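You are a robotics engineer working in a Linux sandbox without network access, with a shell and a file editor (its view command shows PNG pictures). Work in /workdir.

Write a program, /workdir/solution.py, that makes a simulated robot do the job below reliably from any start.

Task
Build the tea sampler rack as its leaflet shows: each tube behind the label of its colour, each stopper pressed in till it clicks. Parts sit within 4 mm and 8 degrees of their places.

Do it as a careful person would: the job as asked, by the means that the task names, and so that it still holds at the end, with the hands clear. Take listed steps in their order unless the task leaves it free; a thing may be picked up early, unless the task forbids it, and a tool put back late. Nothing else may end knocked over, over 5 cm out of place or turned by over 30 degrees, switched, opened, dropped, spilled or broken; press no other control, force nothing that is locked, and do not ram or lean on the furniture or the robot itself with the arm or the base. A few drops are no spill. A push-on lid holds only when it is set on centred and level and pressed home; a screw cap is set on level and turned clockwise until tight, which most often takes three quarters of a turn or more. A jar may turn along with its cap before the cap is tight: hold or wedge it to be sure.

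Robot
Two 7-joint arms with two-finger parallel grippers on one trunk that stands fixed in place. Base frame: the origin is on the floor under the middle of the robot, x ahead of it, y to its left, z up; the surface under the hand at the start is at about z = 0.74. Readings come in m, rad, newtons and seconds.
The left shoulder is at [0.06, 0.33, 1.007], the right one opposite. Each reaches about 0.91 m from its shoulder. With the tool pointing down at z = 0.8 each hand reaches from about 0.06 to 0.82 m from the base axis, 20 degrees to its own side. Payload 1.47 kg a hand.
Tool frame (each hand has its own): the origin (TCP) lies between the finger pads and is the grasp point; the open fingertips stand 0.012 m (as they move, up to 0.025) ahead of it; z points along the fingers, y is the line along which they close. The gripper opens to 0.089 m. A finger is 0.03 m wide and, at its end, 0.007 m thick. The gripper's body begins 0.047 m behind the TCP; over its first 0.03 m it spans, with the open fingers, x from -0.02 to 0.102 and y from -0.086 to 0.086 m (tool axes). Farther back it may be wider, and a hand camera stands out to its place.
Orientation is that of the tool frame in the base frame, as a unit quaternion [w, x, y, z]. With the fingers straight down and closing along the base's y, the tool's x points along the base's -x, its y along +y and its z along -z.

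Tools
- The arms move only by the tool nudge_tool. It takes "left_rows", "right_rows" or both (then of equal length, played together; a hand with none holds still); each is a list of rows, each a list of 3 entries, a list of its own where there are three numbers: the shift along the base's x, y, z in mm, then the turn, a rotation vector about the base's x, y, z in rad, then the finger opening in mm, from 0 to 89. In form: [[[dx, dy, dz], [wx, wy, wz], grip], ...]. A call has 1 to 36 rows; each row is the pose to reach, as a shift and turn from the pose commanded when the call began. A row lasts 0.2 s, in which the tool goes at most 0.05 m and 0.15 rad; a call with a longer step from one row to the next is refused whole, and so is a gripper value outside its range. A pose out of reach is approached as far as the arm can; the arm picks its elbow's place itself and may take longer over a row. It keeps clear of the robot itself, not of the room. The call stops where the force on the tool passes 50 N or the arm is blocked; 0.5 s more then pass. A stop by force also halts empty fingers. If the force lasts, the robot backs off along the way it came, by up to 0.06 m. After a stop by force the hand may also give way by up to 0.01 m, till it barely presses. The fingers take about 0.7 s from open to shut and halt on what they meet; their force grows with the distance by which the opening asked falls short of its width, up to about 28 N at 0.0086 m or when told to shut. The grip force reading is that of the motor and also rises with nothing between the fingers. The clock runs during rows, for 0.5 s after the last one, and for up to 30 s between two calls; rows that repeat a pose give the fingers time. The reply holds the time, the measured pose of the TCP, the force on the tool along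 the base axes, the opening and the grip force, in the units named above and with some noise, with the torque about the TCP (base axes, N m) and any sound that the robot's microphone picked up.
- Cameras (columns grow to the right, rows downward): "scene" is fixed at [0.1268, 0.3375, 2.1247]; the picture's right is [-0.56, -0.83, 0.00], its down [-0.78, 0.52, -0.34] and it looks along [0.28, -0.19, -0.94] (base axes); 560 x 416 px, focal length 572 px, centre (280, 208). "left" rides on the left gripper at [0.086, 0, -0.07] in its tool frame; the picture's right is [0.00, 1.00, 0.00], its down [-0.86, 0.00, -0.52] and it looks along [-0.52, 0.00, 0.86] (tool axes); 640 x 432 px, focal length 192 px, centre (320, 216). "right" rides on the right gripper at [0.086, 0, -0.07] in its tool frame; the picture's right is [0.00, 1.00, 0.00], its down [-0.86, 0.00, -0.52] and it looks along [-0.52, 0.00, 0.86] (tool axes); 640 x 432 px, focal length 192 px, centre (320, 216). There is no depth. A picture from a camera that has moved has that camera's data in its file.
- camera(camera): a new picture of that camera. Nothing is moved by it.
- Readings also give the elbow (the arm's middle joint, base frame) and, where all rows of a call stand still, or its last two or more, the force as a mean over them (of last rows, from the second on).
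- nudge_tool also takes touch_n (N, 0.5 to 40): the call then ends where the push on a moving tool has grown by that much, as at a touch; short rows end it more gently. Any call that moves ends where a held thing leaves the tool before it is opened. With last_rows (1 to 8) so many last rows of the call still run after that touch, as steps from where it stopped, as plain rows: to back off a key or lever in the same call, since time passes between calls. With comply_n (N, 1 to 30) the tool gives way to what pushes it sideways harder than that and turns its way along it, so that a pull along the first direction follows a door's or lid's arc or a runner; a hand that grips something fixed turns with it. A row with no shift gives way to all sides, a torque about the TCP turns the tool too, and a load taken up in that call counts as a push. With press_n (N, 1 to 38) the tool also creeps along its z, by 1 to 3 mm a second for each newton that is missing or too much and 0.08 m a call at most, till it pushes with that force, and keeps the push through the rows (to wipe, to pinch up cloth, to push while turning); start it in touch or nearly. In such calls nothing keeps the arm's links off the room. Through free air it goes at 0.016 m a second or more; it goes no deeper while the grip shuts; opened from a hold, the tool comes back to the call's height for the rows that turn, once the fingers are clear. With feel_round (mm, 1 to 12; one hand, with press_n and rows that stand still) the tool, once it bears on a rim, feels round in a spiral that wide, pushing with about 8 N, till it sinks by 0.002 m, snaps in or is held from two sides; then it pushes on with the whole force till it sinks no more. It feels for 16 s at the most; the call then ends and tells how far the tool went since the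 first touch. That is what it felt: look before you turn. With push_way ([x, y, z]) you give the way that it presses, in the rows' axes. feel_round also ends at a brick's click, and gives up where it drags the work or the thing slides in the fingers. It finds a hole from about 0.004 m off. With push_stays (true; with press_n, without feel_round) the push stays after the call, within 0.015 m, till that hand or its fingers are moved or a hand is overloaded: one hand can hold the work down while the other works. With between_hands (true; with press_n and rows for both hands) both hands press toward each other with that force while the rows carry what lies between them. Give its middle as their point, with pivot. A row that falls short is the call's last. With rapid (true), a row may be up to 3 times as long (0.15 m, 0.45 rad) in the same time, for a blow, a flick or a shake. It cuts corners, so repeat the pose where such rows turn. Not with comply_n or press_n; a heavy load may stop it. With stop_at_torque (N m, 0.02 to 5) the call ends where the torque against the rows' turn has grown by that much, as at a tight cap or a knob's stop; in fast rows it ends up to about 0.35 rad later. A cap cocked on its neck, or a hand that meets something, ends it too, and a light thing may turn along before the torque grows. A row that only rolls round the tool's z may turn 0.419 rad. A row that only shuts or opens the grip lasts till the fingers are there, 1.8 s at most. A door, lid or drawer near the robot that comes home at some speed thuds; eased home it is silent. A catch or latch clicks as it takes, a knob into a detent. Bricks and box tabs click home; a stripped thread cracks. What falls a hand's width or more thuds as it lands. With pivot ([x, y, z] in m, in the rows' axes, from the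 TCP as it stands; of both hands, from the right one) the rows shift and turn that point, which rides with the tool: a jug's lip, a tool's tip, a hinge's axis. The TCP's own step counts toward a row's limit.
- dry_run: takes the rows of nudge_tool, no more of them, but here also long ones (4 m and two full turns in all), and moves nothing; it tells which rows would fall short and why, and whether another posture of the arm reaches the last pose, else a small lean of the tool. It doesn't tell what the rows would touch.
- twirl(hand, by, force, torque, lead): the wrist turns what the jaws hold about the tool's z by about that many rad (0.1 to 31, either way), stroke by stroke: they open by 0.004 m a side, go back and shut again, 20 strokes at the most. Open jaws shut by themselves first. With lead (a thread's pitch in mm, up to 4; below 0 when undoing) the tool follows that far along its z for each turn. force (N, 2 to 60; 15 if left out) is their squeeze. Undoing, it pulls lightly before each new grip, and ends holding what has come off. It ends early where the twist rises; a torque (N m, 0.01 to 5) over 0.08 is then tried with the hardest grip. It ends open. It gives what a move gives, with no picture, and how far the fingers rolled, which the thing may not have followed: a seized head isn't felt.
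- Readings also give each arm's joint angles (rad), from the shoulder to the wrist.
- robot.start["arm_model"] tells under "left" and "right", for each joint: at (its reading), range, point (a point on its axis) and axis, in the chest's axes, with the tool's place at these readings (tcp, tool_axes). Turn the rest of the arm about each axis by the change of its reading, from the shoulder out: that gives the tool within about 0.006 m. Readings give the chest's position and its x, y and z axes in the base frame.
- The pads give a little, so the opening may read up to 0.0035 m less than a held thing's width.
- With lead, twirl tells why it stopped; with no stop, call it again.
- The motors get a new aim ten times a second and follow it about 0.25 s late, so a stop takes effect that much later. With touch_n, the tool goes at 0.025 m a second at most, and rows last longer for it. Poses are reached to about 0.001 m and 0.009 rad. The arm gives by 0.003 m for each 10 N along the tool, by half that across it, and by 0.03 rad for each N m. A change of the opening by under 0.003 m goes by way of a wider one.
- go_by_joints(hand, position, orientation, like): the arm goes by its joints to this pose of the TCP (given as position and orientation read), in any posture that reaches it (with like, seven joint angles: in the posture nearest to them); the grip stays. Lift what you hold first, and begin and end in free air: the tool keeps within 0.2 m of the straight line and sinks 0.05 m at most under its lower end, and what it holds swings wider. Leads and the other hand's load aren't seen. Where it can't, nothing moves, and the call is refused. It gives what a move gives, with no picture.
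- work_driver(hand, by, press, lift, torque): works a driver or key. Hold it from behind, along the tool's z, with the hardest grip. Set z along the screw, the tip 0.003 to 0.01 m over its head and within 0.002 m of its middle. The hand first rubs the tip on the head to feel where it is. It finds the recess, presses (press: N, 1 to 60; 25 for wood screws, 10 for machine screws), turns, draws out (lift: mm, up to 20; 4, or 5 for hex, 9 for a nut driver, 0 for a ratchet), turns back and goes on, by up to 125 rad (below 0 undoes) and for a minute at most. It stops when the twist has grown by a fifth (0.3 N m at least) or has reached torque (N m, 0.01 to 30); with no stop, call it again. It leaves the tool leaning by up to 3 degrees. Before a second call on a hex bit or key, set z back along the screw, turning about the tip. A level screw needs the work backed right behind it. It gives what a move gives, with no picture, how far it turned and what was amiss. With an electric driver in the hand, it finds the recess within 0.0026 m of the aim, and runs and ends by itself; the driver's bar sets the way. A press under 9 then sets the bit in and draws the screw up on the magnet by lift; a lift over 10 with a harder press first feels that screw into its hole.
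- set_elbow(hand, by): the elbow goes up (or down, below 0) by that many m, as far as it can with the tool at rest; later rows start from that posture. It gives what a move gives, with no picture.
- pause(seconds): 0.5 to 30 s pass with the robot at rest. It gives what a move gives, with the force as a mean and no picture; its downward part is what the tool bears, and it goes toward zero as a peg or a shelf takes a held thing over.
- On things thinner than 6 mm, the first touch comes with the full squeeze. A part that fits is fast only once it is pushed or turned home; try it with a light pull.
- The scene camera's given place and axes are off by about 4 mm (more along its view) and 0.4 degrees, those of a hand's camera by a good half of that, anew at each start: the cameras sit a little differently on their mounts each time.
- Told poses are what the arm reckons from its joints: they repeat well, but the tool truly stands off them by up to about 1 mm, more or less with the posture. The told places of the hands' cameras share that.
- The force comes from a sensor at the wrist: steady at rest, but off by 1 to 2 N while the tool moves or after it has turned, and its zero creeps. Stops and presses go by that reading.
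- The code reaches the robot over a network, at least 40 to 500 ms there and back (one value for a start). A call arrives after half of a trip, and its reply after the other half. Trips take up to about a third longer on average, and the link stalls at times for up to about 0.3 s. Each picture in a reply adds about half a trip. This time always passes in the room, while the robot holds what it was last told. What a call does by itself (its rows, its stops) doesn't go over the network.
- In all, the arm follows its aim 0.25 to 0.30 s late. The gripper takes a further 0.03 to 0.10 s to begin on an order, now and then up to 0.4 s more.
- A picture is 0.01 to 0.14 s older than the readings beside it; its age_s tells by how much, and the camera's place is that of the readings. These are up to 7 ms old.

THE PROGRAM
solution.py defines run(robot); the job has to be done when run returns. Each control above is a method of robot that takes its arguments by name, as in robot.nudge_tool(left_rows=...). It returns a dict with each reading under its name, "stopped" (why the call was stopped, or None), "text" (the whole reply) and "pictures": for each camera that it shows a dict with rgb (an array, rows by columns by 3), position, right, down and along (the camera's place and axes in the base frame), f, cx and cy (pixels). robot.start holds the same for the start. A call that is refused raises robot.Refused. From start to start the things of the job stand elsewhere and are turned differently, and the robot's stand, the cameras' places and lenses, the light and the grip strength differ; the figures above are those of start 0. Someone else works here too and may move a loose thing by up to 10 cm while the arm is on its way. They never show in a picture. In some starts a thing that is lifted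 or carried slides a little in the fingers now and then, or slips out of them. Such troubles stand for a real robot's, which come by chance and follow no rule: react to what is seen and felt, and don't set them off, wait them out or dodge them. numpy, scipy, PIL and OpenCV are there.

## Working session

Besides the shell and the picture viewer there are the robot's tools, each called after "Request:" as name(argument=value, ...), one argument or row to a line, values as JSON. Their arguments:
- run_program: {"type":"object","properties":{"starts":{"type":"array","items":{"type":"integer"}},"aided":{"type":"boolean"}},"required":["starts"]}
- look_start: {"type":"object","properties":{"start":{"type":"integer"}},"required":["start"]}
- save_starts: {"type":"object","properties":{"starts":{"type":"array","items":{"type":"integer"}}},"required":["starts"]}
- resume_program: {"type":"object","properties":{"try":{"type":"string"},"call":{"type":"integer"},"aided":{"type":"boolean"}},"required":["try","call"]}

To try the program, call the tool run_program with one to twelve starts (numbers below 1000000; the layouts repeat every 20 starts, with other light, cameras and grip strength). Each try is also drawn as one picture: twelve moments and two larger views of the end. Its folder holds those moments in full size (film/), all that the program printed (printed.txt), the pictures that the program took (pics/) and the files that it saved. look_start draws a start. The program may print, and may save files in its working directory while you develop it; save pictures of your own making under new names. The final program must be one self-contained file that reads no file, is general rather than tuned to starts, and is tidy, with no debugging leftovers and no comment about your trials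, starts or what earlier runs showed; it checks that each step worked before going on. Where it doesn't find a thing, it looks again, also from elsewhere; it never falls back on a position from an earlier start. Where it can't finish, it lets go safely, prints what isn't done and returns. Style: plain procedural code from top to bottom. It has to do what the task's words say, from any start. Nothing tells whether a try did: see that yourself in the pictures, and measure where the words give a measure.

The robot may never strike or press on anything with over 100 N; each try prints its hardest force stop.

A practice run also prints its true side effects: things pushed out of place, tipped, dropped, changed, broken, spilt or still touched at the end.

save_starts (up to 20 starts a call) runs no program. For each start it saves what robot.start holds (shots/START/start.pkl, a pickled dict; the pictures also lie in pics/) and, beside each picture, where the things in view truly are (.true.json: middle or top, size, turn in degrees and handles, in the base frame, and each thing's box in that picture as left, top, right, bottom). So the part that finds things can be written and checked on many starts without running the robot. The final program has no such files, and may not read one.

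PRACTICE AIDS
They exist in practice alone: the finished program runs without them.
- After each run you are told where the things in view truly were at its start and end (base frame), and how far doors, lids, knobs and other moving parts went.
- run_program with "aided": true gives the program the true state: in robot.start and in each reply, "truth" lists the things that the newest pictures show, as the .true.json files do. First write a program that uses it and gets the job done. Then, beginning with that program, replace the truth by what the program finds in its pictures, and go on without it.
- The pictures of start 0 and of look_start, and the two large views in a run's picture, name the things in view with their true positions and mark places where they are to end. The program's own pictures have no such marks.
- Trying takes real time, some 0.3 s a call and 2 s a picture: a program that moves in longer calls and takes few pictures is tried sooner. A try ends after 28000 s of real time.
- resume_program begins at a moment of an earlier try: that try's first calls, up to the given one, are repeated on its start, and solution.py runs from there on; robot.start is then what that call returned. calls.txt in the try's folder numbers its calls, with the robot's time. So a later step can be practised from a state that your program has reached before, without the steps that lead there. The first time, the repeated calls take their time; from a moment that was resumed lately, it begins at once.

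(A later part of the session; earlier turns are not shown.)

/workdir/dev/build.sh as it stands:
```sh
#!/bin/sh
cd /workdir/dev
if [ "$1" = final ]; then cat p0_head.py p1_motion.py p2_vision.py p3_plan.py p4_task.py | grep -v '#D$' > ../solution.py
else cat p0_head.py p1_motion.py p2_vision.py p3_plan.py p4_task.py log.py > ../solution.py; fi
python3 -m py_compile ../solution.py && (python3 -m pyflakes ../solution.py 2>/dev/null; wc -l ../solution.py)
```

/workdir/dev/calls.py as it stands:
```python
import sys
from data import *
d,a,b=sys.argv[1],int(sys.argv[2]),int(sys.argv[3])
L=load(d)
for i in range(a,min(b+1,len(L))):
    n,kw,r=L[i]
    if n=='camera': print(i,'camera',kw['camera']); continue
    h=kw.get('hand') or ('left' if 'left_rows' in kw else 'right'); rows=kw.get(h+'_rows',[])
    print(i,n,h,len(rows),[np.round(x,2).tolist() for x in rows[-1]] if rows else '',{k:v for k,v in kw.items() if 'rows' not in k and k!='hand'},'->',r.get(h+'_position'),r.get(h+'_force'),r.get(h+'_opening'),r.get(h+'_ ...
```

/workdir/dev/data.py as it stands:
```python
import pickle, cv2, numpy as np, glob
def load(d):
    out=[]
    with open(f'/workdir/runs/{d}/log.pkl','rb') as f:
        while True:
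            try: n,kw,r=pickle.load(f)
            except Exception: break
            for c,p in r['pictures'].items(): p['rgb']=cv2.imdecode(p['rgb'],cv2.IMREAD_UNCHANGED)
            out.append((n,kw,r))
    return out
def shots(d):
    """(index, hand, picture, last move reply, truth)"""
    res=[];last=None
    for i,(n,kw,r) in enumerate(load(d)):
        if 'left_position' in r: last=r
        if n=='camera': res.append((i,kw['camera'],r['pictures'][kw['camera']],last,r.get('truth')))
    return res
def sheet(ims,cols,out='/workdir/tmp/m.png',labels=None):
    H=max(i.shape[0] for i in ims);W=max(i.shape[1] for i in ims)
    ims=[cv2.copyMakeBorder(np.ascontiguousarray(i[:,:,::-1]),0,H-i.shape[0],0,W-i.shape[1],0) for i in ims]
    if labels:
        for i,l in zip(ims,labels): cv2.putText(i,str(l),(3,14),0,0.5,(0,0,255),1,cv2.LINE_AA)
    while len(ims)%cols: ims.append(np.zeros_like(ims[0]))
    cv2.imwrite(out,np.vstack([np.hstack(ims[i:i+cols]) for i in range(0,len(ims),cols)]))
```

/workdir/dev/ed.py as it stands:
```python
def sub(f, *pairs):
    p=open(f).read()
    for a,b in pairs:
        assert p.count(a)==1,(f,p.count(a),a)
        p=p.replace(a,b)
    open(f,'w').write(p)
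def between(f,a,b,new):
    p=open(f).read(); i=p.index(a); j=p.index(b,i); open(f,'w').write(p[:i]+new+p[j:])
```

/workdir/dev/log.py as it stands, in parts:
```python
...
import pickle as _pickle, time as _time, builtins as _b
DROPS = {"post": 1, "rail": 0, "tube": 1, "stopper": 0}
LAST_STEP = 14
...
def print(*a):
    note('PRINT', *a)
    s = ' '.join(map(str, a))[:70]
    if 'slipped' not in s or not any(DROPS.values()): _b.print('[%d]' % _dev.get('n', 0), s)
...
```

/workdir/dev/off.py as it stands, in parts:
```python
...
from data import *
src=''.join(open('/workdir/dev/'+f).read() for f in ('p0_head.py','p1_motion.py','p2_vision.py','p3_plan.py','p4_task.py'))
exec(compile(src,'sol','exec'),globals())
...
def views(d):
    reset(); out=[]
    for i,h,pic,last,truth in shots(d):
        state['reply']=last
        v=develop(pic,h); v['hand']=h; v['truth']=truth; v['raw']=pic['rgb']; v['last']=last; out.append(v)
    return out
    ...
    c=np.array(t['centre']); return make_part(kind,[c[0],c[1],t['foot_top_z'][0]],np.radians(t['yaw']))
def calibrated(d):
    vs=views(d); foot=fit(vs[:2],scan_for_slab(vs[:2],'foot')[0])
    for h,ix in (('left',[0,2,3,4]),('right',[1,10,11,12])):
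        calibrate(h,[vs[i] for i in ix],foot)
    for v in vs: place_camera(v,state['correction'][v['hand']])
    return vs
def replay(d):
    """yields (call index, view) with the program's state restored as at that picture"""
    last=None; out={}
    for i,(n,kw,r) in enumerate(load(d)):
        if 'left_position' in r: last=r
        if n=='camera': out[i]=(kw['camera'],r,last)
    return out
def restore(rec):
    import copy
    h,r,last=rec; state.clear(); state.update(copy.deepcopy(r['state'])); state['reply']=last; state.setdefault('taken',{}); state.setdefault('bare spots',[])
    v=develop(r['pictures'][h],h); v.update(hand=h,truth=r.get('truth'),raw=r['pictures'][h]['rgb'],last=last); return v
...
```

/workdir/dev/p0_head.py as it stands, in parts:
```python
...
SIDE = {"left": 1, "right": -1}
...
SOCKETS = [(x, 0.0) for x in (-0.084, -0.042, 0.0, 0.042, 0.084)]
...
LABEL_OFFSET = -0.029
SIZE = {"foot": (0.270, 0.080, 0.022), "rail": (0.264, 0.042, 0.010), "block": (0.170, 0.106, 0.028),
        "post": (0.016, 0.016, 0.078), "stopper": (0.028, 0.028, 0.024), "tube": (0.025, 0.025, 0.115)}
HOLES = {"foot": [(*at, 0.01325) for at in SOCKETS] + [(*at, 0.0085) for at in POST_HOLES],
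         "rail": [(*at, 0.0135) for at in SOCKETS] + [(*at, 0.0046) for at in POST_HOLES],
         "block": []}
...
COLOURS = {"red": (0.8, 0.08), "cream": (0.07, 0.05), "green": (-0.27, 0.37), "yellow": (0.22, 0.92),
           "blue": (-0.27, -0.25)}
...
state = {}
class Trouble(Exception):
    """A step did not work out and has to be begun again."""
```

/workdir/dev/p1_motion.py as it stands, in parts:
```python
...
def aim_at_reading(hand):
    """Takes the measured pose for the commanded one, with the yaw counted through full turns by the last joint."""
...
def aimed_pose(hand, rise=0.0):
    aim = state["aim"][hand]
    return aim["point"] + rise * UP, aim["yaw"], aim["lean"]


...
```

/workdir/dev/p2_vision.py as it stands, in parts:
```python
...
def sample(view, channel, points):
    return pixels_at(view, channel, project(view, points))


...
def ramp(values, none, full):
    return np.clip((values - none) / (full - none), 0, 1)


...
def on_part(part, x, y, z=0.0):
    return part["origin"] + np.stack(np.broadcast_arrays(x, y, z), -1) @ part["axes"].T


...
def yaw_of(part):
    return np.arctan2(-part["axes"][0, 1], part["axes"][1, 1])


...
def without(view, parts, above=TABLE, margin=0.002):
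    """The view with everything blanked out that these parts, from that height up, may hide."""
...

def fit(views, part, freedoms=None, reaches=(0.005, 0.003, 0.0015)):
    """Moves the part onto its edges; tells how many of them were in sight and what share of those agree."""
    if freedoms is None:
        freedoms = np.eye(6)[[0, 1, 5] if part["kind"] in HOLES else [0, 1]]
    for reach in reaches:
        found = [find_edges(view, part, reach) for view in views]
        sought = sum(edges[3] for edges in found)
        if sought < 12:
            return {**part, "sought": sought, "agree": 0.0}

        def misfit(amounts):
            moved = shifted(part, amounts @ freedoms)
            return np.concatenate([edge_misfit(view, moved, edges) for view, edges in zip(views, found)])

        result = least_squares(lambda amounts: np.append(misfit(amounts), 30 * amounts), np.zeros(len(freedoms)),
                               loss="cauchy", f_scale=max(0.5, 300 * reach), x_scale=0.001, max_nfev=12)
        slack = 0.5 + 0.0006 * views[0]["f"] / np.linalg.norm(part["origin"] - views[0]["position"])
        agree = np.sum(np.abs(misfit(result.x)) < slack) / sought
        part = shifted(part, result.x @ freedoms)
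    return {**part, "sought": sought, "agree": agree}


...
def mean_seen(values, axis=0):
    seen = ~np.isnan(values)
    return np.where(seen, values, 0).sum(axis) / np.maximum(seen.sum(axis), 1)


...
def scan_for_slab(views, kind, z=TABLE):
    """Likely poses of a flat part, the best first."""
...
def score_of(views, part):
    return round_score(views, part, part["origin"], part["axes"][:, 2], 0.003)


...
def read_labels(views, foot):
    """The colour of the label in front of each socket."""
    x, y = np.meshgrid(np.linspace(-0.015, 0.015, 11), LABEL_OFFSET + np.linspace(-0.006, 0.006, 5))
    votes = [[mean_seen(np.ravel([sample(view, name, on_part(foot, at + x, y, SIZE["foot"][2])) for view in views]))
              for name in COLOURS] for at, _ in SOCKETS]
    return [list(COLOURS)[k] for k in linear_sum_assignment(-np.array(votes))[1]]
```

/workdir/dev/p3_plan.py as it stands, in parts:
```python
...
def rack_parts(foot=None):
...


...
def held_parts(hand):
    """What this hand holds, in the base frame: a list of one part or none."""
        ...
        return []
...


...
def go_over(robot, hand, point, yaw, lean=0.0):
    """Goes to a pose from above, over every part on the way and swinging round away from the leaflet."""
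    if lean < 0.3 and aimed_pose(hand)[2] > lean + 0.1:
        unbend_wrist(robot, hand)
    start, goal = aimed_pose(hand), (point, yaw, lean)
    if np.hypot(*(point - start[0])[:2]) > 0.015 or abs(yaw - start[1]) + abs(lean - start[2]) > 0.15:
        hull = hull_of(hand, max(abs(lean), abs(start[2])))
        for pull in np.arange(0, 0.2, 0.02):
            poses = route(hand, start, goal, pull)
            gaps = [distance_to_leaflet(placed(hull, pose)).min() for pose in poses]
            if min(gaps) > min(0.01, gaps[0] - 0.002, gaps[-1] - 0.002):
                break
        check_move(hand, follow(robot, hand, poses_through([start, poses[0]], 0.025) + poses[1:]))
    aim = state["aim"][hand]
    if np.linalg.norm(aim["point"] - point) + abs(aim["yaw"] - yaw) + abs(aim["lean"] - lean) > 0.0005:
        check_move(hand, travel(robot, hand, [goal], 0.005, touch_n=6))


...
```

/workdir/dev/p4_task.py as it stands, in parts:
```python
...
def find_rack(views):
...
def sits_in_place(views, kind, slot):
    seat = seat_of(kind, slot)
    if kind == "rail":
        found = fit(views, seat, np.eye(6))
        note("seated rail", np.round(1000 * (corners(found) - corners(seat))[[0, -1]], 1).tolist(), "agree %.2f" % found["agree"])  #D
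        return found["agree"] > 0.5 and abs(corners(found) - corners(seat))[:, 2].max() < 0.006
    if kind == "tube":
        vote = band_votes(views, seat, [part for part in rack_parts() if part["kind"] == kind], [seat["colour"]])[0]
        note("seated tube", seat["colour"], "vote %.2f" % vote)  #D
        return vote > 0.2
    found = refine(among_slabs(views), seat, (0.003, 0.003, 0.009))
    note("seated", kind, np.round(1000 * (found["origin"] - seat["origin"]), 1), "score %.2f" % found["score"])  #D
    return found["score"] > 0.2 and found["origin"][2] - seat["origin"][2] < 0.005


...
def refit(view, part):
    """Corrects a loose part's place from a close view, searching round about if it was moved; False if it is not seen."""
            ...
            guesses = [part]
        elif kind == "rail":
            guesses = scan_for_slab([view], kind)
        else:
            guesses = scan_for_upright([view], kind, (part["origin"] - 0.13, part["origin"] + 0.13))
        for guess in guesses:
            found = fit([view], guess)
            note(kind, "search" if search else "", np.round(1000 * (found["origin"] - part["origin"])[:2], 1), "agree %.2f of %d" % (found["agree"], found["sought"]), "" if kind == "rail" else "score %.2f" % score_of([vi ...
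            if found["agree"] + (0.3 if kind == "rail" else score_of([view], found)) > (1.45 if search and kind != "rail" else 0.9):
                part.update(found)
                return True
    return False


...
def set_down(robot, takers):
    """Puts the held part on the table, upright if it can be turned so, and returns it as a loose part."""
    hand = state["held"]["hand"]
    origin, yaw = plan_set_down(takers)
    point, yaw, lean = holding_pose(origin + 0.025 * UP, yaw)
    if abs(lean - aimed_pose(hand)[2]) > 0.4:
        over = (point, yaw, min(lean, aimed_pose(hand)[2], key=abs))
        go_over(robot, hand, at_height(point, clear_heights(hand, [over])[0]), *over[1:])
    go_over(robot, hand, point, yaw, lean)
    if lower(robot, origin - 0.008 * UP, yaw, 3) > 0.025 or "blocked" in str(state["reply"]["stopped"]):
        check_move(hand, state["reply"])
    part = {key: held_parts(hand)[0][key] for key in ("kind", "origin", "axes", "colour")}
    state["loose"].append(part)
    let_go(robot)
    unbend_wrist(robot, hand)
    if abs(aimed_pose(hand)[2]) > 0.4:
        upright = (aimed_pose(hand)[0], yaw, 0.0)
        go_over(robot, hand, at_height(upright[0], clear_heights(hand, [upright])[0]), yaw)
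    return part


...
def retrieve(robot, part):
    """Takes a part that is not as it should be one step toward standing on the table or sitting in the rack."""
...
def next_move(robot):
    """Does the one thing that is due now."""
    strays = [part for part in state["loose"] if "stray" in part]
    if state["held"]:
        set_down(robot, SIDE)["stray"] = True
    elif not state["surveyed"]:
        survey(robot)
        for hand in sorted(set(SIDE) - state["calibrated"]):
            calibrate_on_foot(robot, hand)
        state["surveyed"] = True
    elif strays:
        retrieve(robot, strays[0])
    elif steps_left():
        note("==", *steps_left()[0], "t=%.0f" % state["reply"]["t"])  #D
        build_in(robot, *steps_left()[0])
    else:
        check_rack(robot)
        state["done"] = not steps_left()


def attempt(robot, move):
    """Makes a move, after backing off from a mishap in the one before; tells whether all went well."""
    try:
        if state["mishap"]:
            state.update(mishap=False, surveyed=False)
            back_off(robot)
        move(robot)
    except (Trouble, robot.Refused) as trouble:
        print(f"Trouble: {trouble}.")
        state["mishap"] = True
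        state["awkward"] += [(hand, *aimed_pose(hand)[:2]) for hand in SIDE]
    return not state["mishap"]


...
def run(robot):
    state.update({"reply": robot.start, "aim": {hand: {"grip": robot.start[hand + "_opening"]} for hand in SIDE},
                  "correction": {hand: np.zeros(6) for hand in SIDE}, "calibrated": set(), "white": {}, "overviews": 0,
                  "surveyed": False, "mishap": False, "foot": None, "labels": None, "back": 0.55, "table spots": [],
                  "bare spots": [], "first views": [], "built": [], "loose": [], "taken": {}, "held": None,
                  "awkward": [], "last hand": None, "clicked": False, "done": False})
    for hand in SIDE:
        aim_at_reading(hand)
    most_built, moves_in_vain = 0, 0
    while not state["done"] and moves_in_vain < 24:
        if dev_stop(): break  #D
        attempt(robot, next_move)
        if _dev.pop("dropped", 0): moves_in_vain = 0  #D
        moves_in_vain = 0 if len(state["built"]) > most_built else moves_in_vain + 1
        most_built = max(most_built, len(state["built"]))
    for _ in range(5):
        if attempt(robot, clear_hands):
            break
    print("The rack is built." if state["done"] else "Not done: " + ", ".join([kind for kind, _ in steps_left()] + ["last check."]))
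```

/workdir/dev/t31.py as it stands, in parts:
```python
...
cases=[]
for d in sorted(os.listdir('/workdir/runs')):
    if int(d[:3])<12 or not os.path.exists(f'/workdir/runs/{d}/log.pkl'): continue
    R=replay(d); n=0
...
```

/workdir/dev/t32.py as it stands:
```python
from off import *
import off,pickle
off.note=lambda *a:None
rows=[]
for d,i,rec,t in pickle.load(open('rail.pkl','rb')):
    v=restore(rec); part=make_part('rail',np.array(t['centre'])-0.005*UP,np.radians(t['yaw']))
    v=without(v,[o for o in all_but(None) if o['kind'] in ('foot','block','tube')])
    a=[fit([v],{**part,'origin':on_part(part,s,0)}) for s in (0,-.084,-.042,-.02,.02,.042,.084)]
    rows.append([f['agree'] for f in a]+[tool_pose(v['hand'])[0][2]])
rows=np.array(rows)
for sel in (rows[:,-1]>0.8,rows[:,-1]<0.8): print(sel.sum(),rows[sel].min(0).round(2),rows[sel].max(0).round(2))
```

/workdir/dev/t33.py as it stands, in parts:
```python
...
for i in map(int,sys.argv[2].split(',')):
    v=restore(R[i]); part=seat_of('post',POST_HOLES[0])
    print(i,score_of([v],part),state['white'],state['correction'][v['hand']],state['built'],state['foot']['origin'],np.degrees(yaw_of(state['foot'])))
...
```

View /workdir/tmp/m.png

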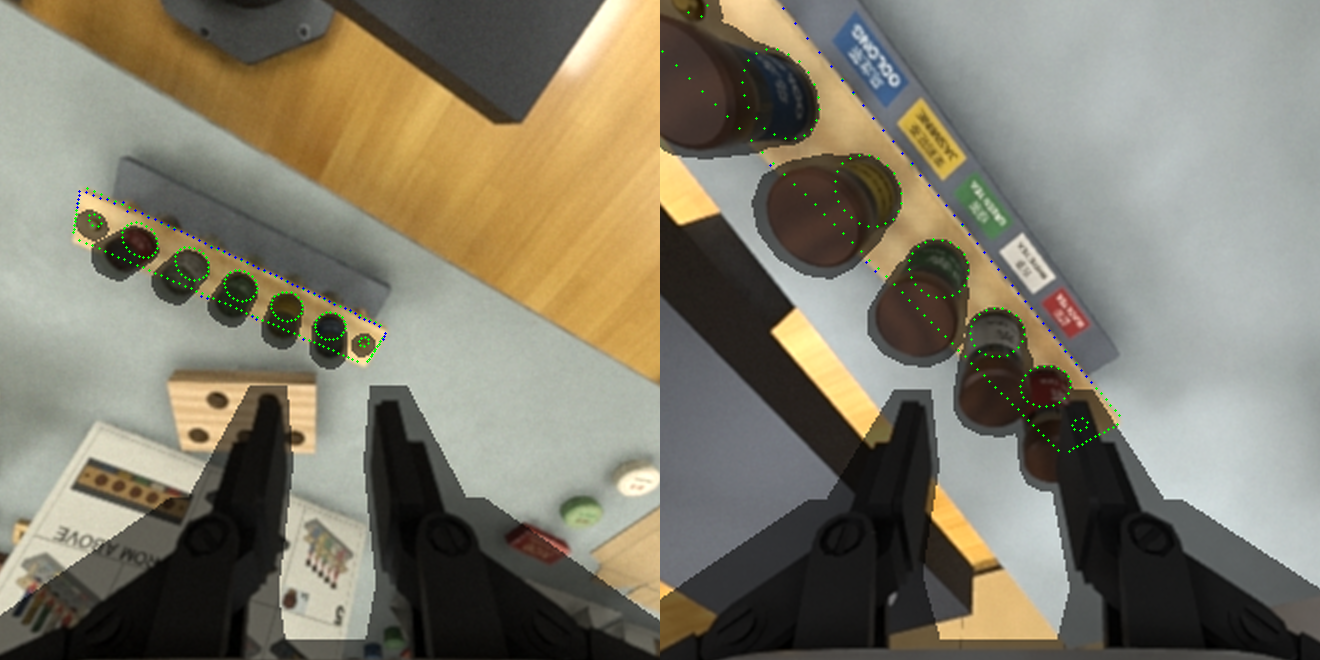

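```bash
cd /workdir/dev && mkdir -p bak5 && cp p*.py log.py bak5/ && python3 - <<'EOF'
from ed import *
sub('p2_vision.py',
('''def fit(views, part, freedoms=None''','''def label_points(foot, socket):
    x, y = np.meshgrid(np.linspace(-0.015, 0.015, 11), np.linspace(-0.006, 0.006, 5))
    return on_part(foot, socket[0] + x, LABEL_OFFSET + y, SIZE["foot"][2])


def in_step(views, part):
    """How well a foot shows its labels, or a rail its wood from end to end: their holes alone also fit one hole further on."""
    if part["kind"] == "foot" and state["labels"]:
        votes = np.ravel([sample(view, colour, label_points(part, socket)) for view in views for socket, colour in zip(SOCKETS, state["labels"])])
        return ramp(mean_seen(np.append(votes, np.ones(5))), 0.1, 0.3)
    if part["kind"] == "rail":
        x, y = np.meshgrid(np.linspace(-0.126, 0.126, 43), (-0.017, 0.017))
        wood = np.fmax.reduce(np.vstack([sample(view, "wood", on_part(part, x, y, SIZE["rail"][2])) for view in views]))
        return ramp(mean_seen(1 - ramp(wood, 0.2, 0.4)), 0.2, 0.02)
    return 1.0


def fit(views, part, freedoms=None'''),
('''        slack = 0.5 + 0.0006 * views[0]["f"] / np.linalg.norm(part["origin"] - views[0]["position"])
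''','''        slack = 0.5 + (0.001 if views[1:] else 0.0006) * views[0]["f"] / np.linalg.norm(part["origin"] - views[0]["position"])
'''),
('''    return {**part, "sought": sought, "agree": agree}
''','''    return {**part, "sought": sought, "agree": agree * in_step(views, part)}
'''),
('''    x, y = np.meshgrid(np.linspace(-0.015, 0.015, 11), LABEL_OFFSET + np.linspace(-0.006, 0.006, 5))
    votes = [[mean_seen(np.ravel([sample(view, name, on_part(foot, at + x, y, SIZE["foot"][2])) for view in views]))
              for name in COLOURS] for at, _ in SOCKETS]
''','''    votes = [[mean_seen(np.ravel([sample(view, name, label_points(foot, socket)) for view in views])) for name in COLOURS] for socket in SOCKETS]
'''))
EOF
cat > t35.py <<'EOF'
# in_step at the true rack pose and at shifted ones, single views
from off import *
import os,off,multiprocessing as mp
off.note=lambda *a:None
def job(d):
    out=[]
    R=replay(d)
    for i,rec in R.items():
        s=rec[1].get('state')
        if not s or len(s['calibrated'])<2 or not rec[1].get('truth'): continue
        t=[t for t in rec[1]['truth'] if t['name'].endswith('foot')]
        P=np.array(rec[2][rec[0]+'_position'])
        if np.hypot(*(P-s['foot']['origin'])[:2])>0.16: continue
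        if t and np.hypot(*(s['foot']['origin']-t[0]['centre'])[:2])>0.004: continue
        v=restore(rec); v=without(v,held_parts(v['hand'])); row=[]
        for sh in (0,-.042,.042):
            foot={**state['foot'],'origin':on_part(state['foot'],sh,0)}
            guide=[p for p in rack_parts(foot) if p['kind'] in HOLES][-1]
            w=without(v,rack_parts(foot),guide['origin'][2]+SIZE[guide['kind']][2])
            row.append(float(in_step([w],guide)))
            if sh: row[-1]=float(fit([w],guide)['agree'])
        out.append((guide['kind'],bool(state['held']),*np.round(row,2).tolist(),d,i,len(state['built'])))
    return out
ds=[d for d in sorted(os.listdir('/workdir/runs')) if int(d[:3]) in (15,16,17) and d!='017_start120' and os.path.exists(f'/workdir/runs/{d}/log.pkl')]
with mp.Pool(4) as p: A=sum(p.map(job,ds),[])
pickle.dump(A,open('/workdir/tmp/t35.pkl','wb'))
for k in ('foot','rail'):
  for held in (True,False):
    a=[r[2:] for r in A if r[0]==k and r[1]==held]; print(k,held,len(a)); print('  low',sorted(a)[:7]); print('  alias',np.percentile([max(r[1:3]) for r in a],[50,90,99,100]))
EOF
nproc; time python3 t35.py; python3 t32.py
```

```text
2
foot True 66
  low [(1.0, 0.0, 0.0, '015_start100', 35, 0), (1.0, 0.0, 0.0, '015_start100', 52, 1), (1.0, 0.0, 0.0, '015_start100', 99, 2), (1.0, 0.0, 0.0, '015_start101', 35, 0), (1.0, 0.0, 0.0, '015_start101', 50, 1), (1.0, 0.0, 0.0, '015_start101', 64, 2), (1.0, 0.0, 0.0, '015_start102', 35, 0)]
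  alias [0.   0.53 1.   1.  ]
foot False 133
  low [(1.0, 0.0, 0.0, '015_start100', 42, 0), (1.0, 0.0, 0.0, '015_start100', 57, 1), (1.0, 0.0, 0.0, '015_start100', 60, 2), (1.0, 0.0, 0.0, '015_start100', 62, 2), (1.0, 0.0, 0.0, '015_start100', 77, 2), (1.0, 0.0, 0.0, '015_start100', 79, 2), (1.0, 0.0, 0.0, '015_start100', 81, 2)]
  alias [0.    0.    0.952 1.   ]
rail True 204
  low [(1.0, 0.0, 0.0, '015_start100', 115, 3), (1.0, 0.0, 0.0, '015_start101', 82, 3), (1.0, 0.0, 0.0, '015_start101', 261, 12), (1.0, 0.0, 0.0, '015_start102', 83, 3), (1.0, 0.0, 0.0, '015_start102', 218, 12), (1.0, 0.0, 0.0, '015_start103', 148, 7), (1.0, 0.0, 0.0, '015_start103', 165, 8)]
  alias [0.81 0.96 1.   1.  ]
rail False 449
  low [(1.0, 0.0, 0.0, '017_start115', 182, 4), (1.0, 0.0, 0.0, '017_start115', 184, 4), (1.0, 0.0, 0.0, '017_start115', 203, 4), (1.0, 0.0, 0.0, '017_start116', 183, 4), (1.0, 0.0, 0.5, '015_start101', 274, 13), (1.0, 0.0, 0.61, '016_start111', 282, 8), (1.0, 0.0, 0.68, '017_start118', 337, 13)]
  alias [0.74  0.942 0.99  1.   ]
30 [0.98 0.   0.24 0.37 0.38 0.24 0.   0.83] [1.   0.82 0.85 0.66 0.62 0.86 0.82 0.84]
27 [0.96 0.85 0.86 0.56 0.55 0.86 0.84 0.77] [1.   0.95 0.91 0.69 0.68 0.91 0.96 0.77]
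real	0m30.582s
user	0m57.027s
sys	0m1.736s
```

```bash
cd /workdir/dev && cat > t36.py <<'EOF'
from off import *
R=replay('017_start120'); v=restore(R[104]); part=[p for p in state['loose'] if p['kind']=='rail'][0]; o=part['origin']
print(refit(v,part),part['origin']-o)
R=replay('017_start117'); ix=[i for i in R if 50<i<=61]; vs=[restore(R[i]) for i in ix]; print(ix,state['foot']['origin'])
for g in scan_for_slab(vs,'foot'): f=fit(vs,g); print(g['origin'].round(3),round(yaw_of(g),2),round(g['score'],2),round(f['agree'],2),in_step(vs,f))
find_rack(vs); print(state['foot']['origin'])
EOF
python3 t36.py
```

```text
rail  [ 3.4 -2. ] agree 0.00 of 211 
rail search [20.7 80.3] agree 1.00 of 150 
True [0.02066059 0.08027467 0.        ]
[54, 56, 59, 61] [0.36404232 0.02949086 0.74      ]
[ 0.357 -0.014  0.74 ] 1.45 0.74 0.0 0.0
[0.363 0.028 0.74 ] 1.45 0.7 0.75 1.0
[ 0.147 -0.296  0.74 ] 1.6 0.6 0.09 0.6864977367053745
[ 0.351 -0.053  0.74 ] 1.4 0.6 0.0 0.0
[ 0.147 -0.311  0.74 ] 1.6 0.59 0.08 0.7397737808153918
[ 0.147 -0.281  0.74 ] 1.6 0.59 0.11 0.7027483958150641
[0.369 0.07  0.74 ] 1.45 0.58 0.0 0.0
[ 0.147 -0.266  0.74 ] 1.55 0.58 0.09 0.674806325190722
[0.36342402 0.02855015 0.74      ]
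```

```bash
cd /workdir/dev && sed -i 's/POST_HOLES\[0\]/POST_HOLES[int(sys.argv[3])]/' t33.py && python3 t33.py 017_start120 126,128,130 1 | cut -c1-60
```

```text
126 0.020529124094559315 {'right': array([0.9534817, 1.     
1.1698453 0.90995145 0.57881725 tint 0.62185234 warmth 0.319
128 3.909672894309227e-05 {'right': array([0.9534817, 1.    
1.0864973 0.83807397 0.529332 tint 0.61429685 warmth 0.32472
130 0.0016854596040539876 {'right': array([0.9534817, 1.    
0.8427755 0.631613 0.3836441 tint 0.5951094 warmth 0.3461434
```

View /workdir/tmp/m.png

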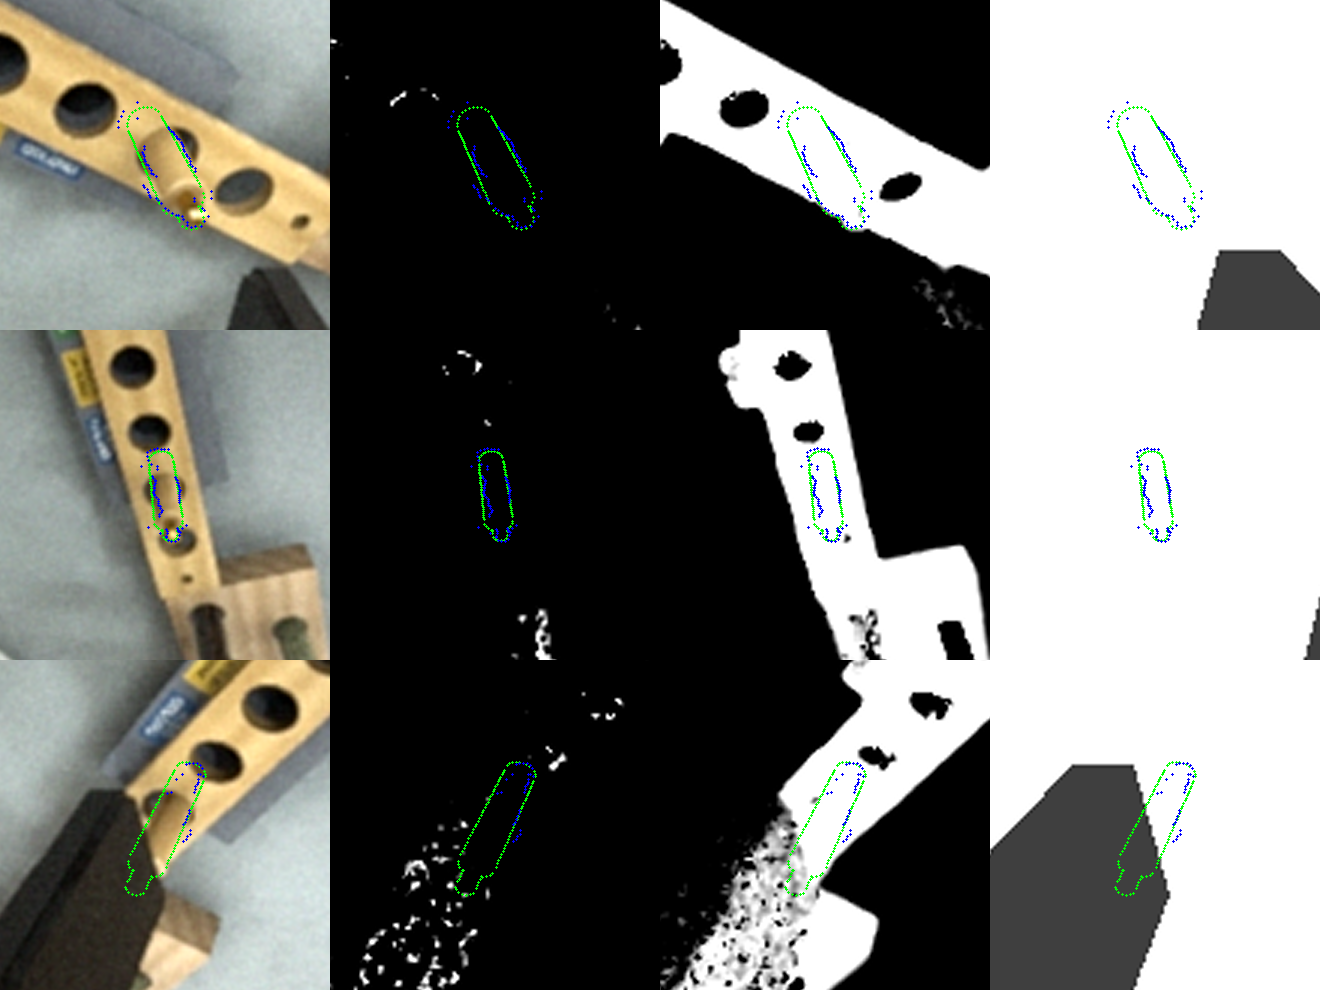

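```bash
cd /workdir/dev && python3 calls.py 017_start115 56 60 j | cut -c1-260; python3 calls.py 017_start116 58 62 j | cut -c1-260
```

```text
56 nudge_tool right 4 [[0.0, 0.0, 40.0], [0.0, 0.0, 0.0], 0.0] {} -> [0.388, -0.1402, 0.8114] [0.1, 0.1, -0.3] 0.0158 [0.663, 0.26, -0.035, 2.182, -0.202, 1.122, -0.328] [('t', '151.3'), ("right joints allow a turn about the tool's z of", '[3.491, -2.793]')]
57 nudge_tool right 23 [[80.52, 280.72, 56.83], [-0.0, -0.0, -0.03], 0.0] {} -> [0.4612, 0.117, 0.8668] [0.0, 0.0, -0.6] 0.0158 [0.86, 1.164, 0.051, 0.496, -0.119, 1.929, -0.175] [('t', '157.1'), ('right hand out of reach, approached as far as the ', 'row 22 (
58 nudge_tool right 2 [[0.0, 0.0, 0.83], [-0.0, -0.0, -0.0], 0.0] {} -> [0.4614, 0.1171, 0.8679] [0.1, -0.1, -0.6] 0.0158 [0.86, 1.168, 0.051, 0.485, -0.119, 1.934, -0.176] [('t', '158.4'), ("right joints allow a turn about the tool's z of", '[3.316, -2.967]')
59 nudge_tool right 7 [[-1.29, 31.4, -16.63], [0.0, -0.0, -0.53], 0.0] {} -> [0.4593, 0.1193, 0.8677] [0.3, 0.0, -0.4] 0.0158 [0.862, 1.225, 0.038, 0.379, -0.091, 1.983, -0.124] [('t', '160.6'), ('right hand out of reach, approached as far as the ', 'row 4 (ro
60 nudge_tool right 8 [[40.7, -22.5, -0.34], [0.0, 0.0, 0.58], 0.0] {} -> [0.4997, 0.0974, 0.8681] [0.4, 0.2, 0.1] 0.0158 [0.92, 0.951, -0.073, 0.895, -0.23, 1.641, -0.679] [('t', '163.7'), ("right joints allow a turn about the tool's z of", '[4.014, -2.443]')
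58 nudge_tool right 20 [[116.16, 156.13, 44.14], [0.0, 0.0, 0.11], 0.0] {} -> [0.4234, 0.1248, 0.8687] [0.3, 0.3, -0.4] 0.0156 [0.878, 1.257, 0.293, 0.339, -0.318, 2.082, -0.07] [('t', '139.9'), ('right hand out of reach, approached as far as the ', 'row 14 (r
59 nudge_tool right 9 [[38.68, 64.85, -1.88], [0.0, 0.0, -0.51], 0.0] {} -> [0.4228, 0.1249, 0.8697] [-0.1, 0.2, -0.6] 0.0156 [0.878, 1.267, 0.297, 0.314, -0.314, 2.093, -0.068] [('t', '141.7'), ('right hand out of reach, approached as far as the ', 'row 3 (ro
60 nudge_tool right 9 [[39.28, 64.75, -3.3], [-0.0, -0.0, -0.5], 0.0] {} -> [0.4227, 0.1248, 0.8696] [0.0, 0.2, -0.9] 0.0156 [0.873, 1.246, 0.297, 0.356, -0.314, 2.075, -0.059] [('t', '143.4'), ('right hand out of reach, approached as far as the ', 'row 3 (row
61 nudge_tool right 9 [[39.38, 64.85, -2.91], [0.0, 0.0, -0.5], 0.0] {} -> [0.4227, 0.125, 0.8702] [-0.3, 0.6, -0.5] 0.0156 [0.864, 1.208, 0.265, 0.426, -0.274, 2.044, -0.051] [('t', '145.1'), ('right hand out of reach, approached as far as the ', 'row 3 (row 
62 nudge_tool right 33 [[26.95, -442.92, -56.51], [0.0, 0.0, 0.03], 0.0] {} -> [0.4496, -0.3181, 0.8142] [0.1, 0.9, -0.3] 0.0156 [0.253, 0.251, -0.03, 2.21, -0.412, 1.093, -0.555] [('t', '152.8'), ("right joints allow a turn about the tool's z of", '[3.665, -2
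```

```bash
cd /workdir/dev && python3 - <<'EOF'
from ed import *
sub('p4_task.py',
('''        over = (point, yaw, min(lean, aimed_pose(hand)[2], key=abs))
''','''        over = (point, yaw, np.median([lean, aimed_pose(hand)[2], 0.0]))
'''),
('''    return found["score"] > 0.2 and found["origin"][2] - seat["origin"][2] < 0.005
''','''    if kind == "post" and found["score"] <= 0.2:  # it has no outline against other wood
        return mean_seen(np.ravel([sample(view, "beech", on_part(seat, 0, 0, np.linspace(0.02, 0.06, 9))) for view in views])) > 0.9
    return found["score"] > 0.2 and found["origin"][2] - seat["origin"][2] < 0.005
'''),
('''        retrieve(robot, strays[0])
''','''        retrieve(robot, max(strays, key=lambda part: part.get("score", 1.0)))
'''),
('''            if found["agree"] + (0.3 if kind == "rail" else score_of([view], found)) > (1.45 if search and kind != "rail" else 0.9):
''','''            if found["agree"] + (0.15 if kind == "rail" else score_of([view], found)) > (1.45 if search and kind != "rail" else 0.9):
'''),
('''        state["awkward"] += [(hand, *aimed_pose(hand)[:2]) for hand in SIDE]
''','''        state["awkward"] += [(hand, *aim["goal"][:2]) for hand, aim in state["aim"].items() if "goal" in aim]
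'''))
sub('p3_plan.py',
('''    start, goal = aimed_pose(hand), (point, yaw, lean)
''','''    start = aimed_pose(hand)
    goal = state["aim"][hand]["goal"] = (point, yaw, lean)
'''))
sub('log.py',('DROPS = {"post": 1, "rail": 0, "tube": 1, "stopper": 0}','DROPS = {"post": 0, "rail": 0, "tube": 0, "stopper": 0}'))
EOF
grep -n '"score": score\|"stray": True' p4_task.py; ./build.sh
```

```text
129:            best, least = {**found, "colour": like.get("colour"), "stray": True}, score
1673 ../solution.py
```

```bash
cd /workdir/dev && python3 - <<'EOF'
from ed import *
sub('p4_task.py',
('''        state["awkward"] += [(hand, *aim["goal"][:2]) for hand, aim in state["aim"].items() if "goal" in aim]
''','''        state["awkward"] += [(hand, *aimed_pose(hand)[:2]) for hand in SIDE]
'''),
('''{**found, "colour": like.get("colour"), "stray": True}, score''','''{**found, "colour": like.get("colour"), "stray": True, "score": score}, score'''))
sub('p3_plan.py',
('''    start = aimed_pose(hand)
    goal = state["aim"][hand]["goal"] = (point, yaw, lean)
''','''    start, goal = aimed_pose(hand), (point, yaw, lean)
'''),
('''        aim_at_reading(hand)
        raise Trouble(f"the {hand} hand fell''','''        state["awkward"].append((hand, *aimed_pose(hand)[:2]))
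        aim_at_reading(hand)
        raise Trouble(f"the {hand} hand fell'''))
EOF
./build.sh
```

```text
1673 ../solution.py
```

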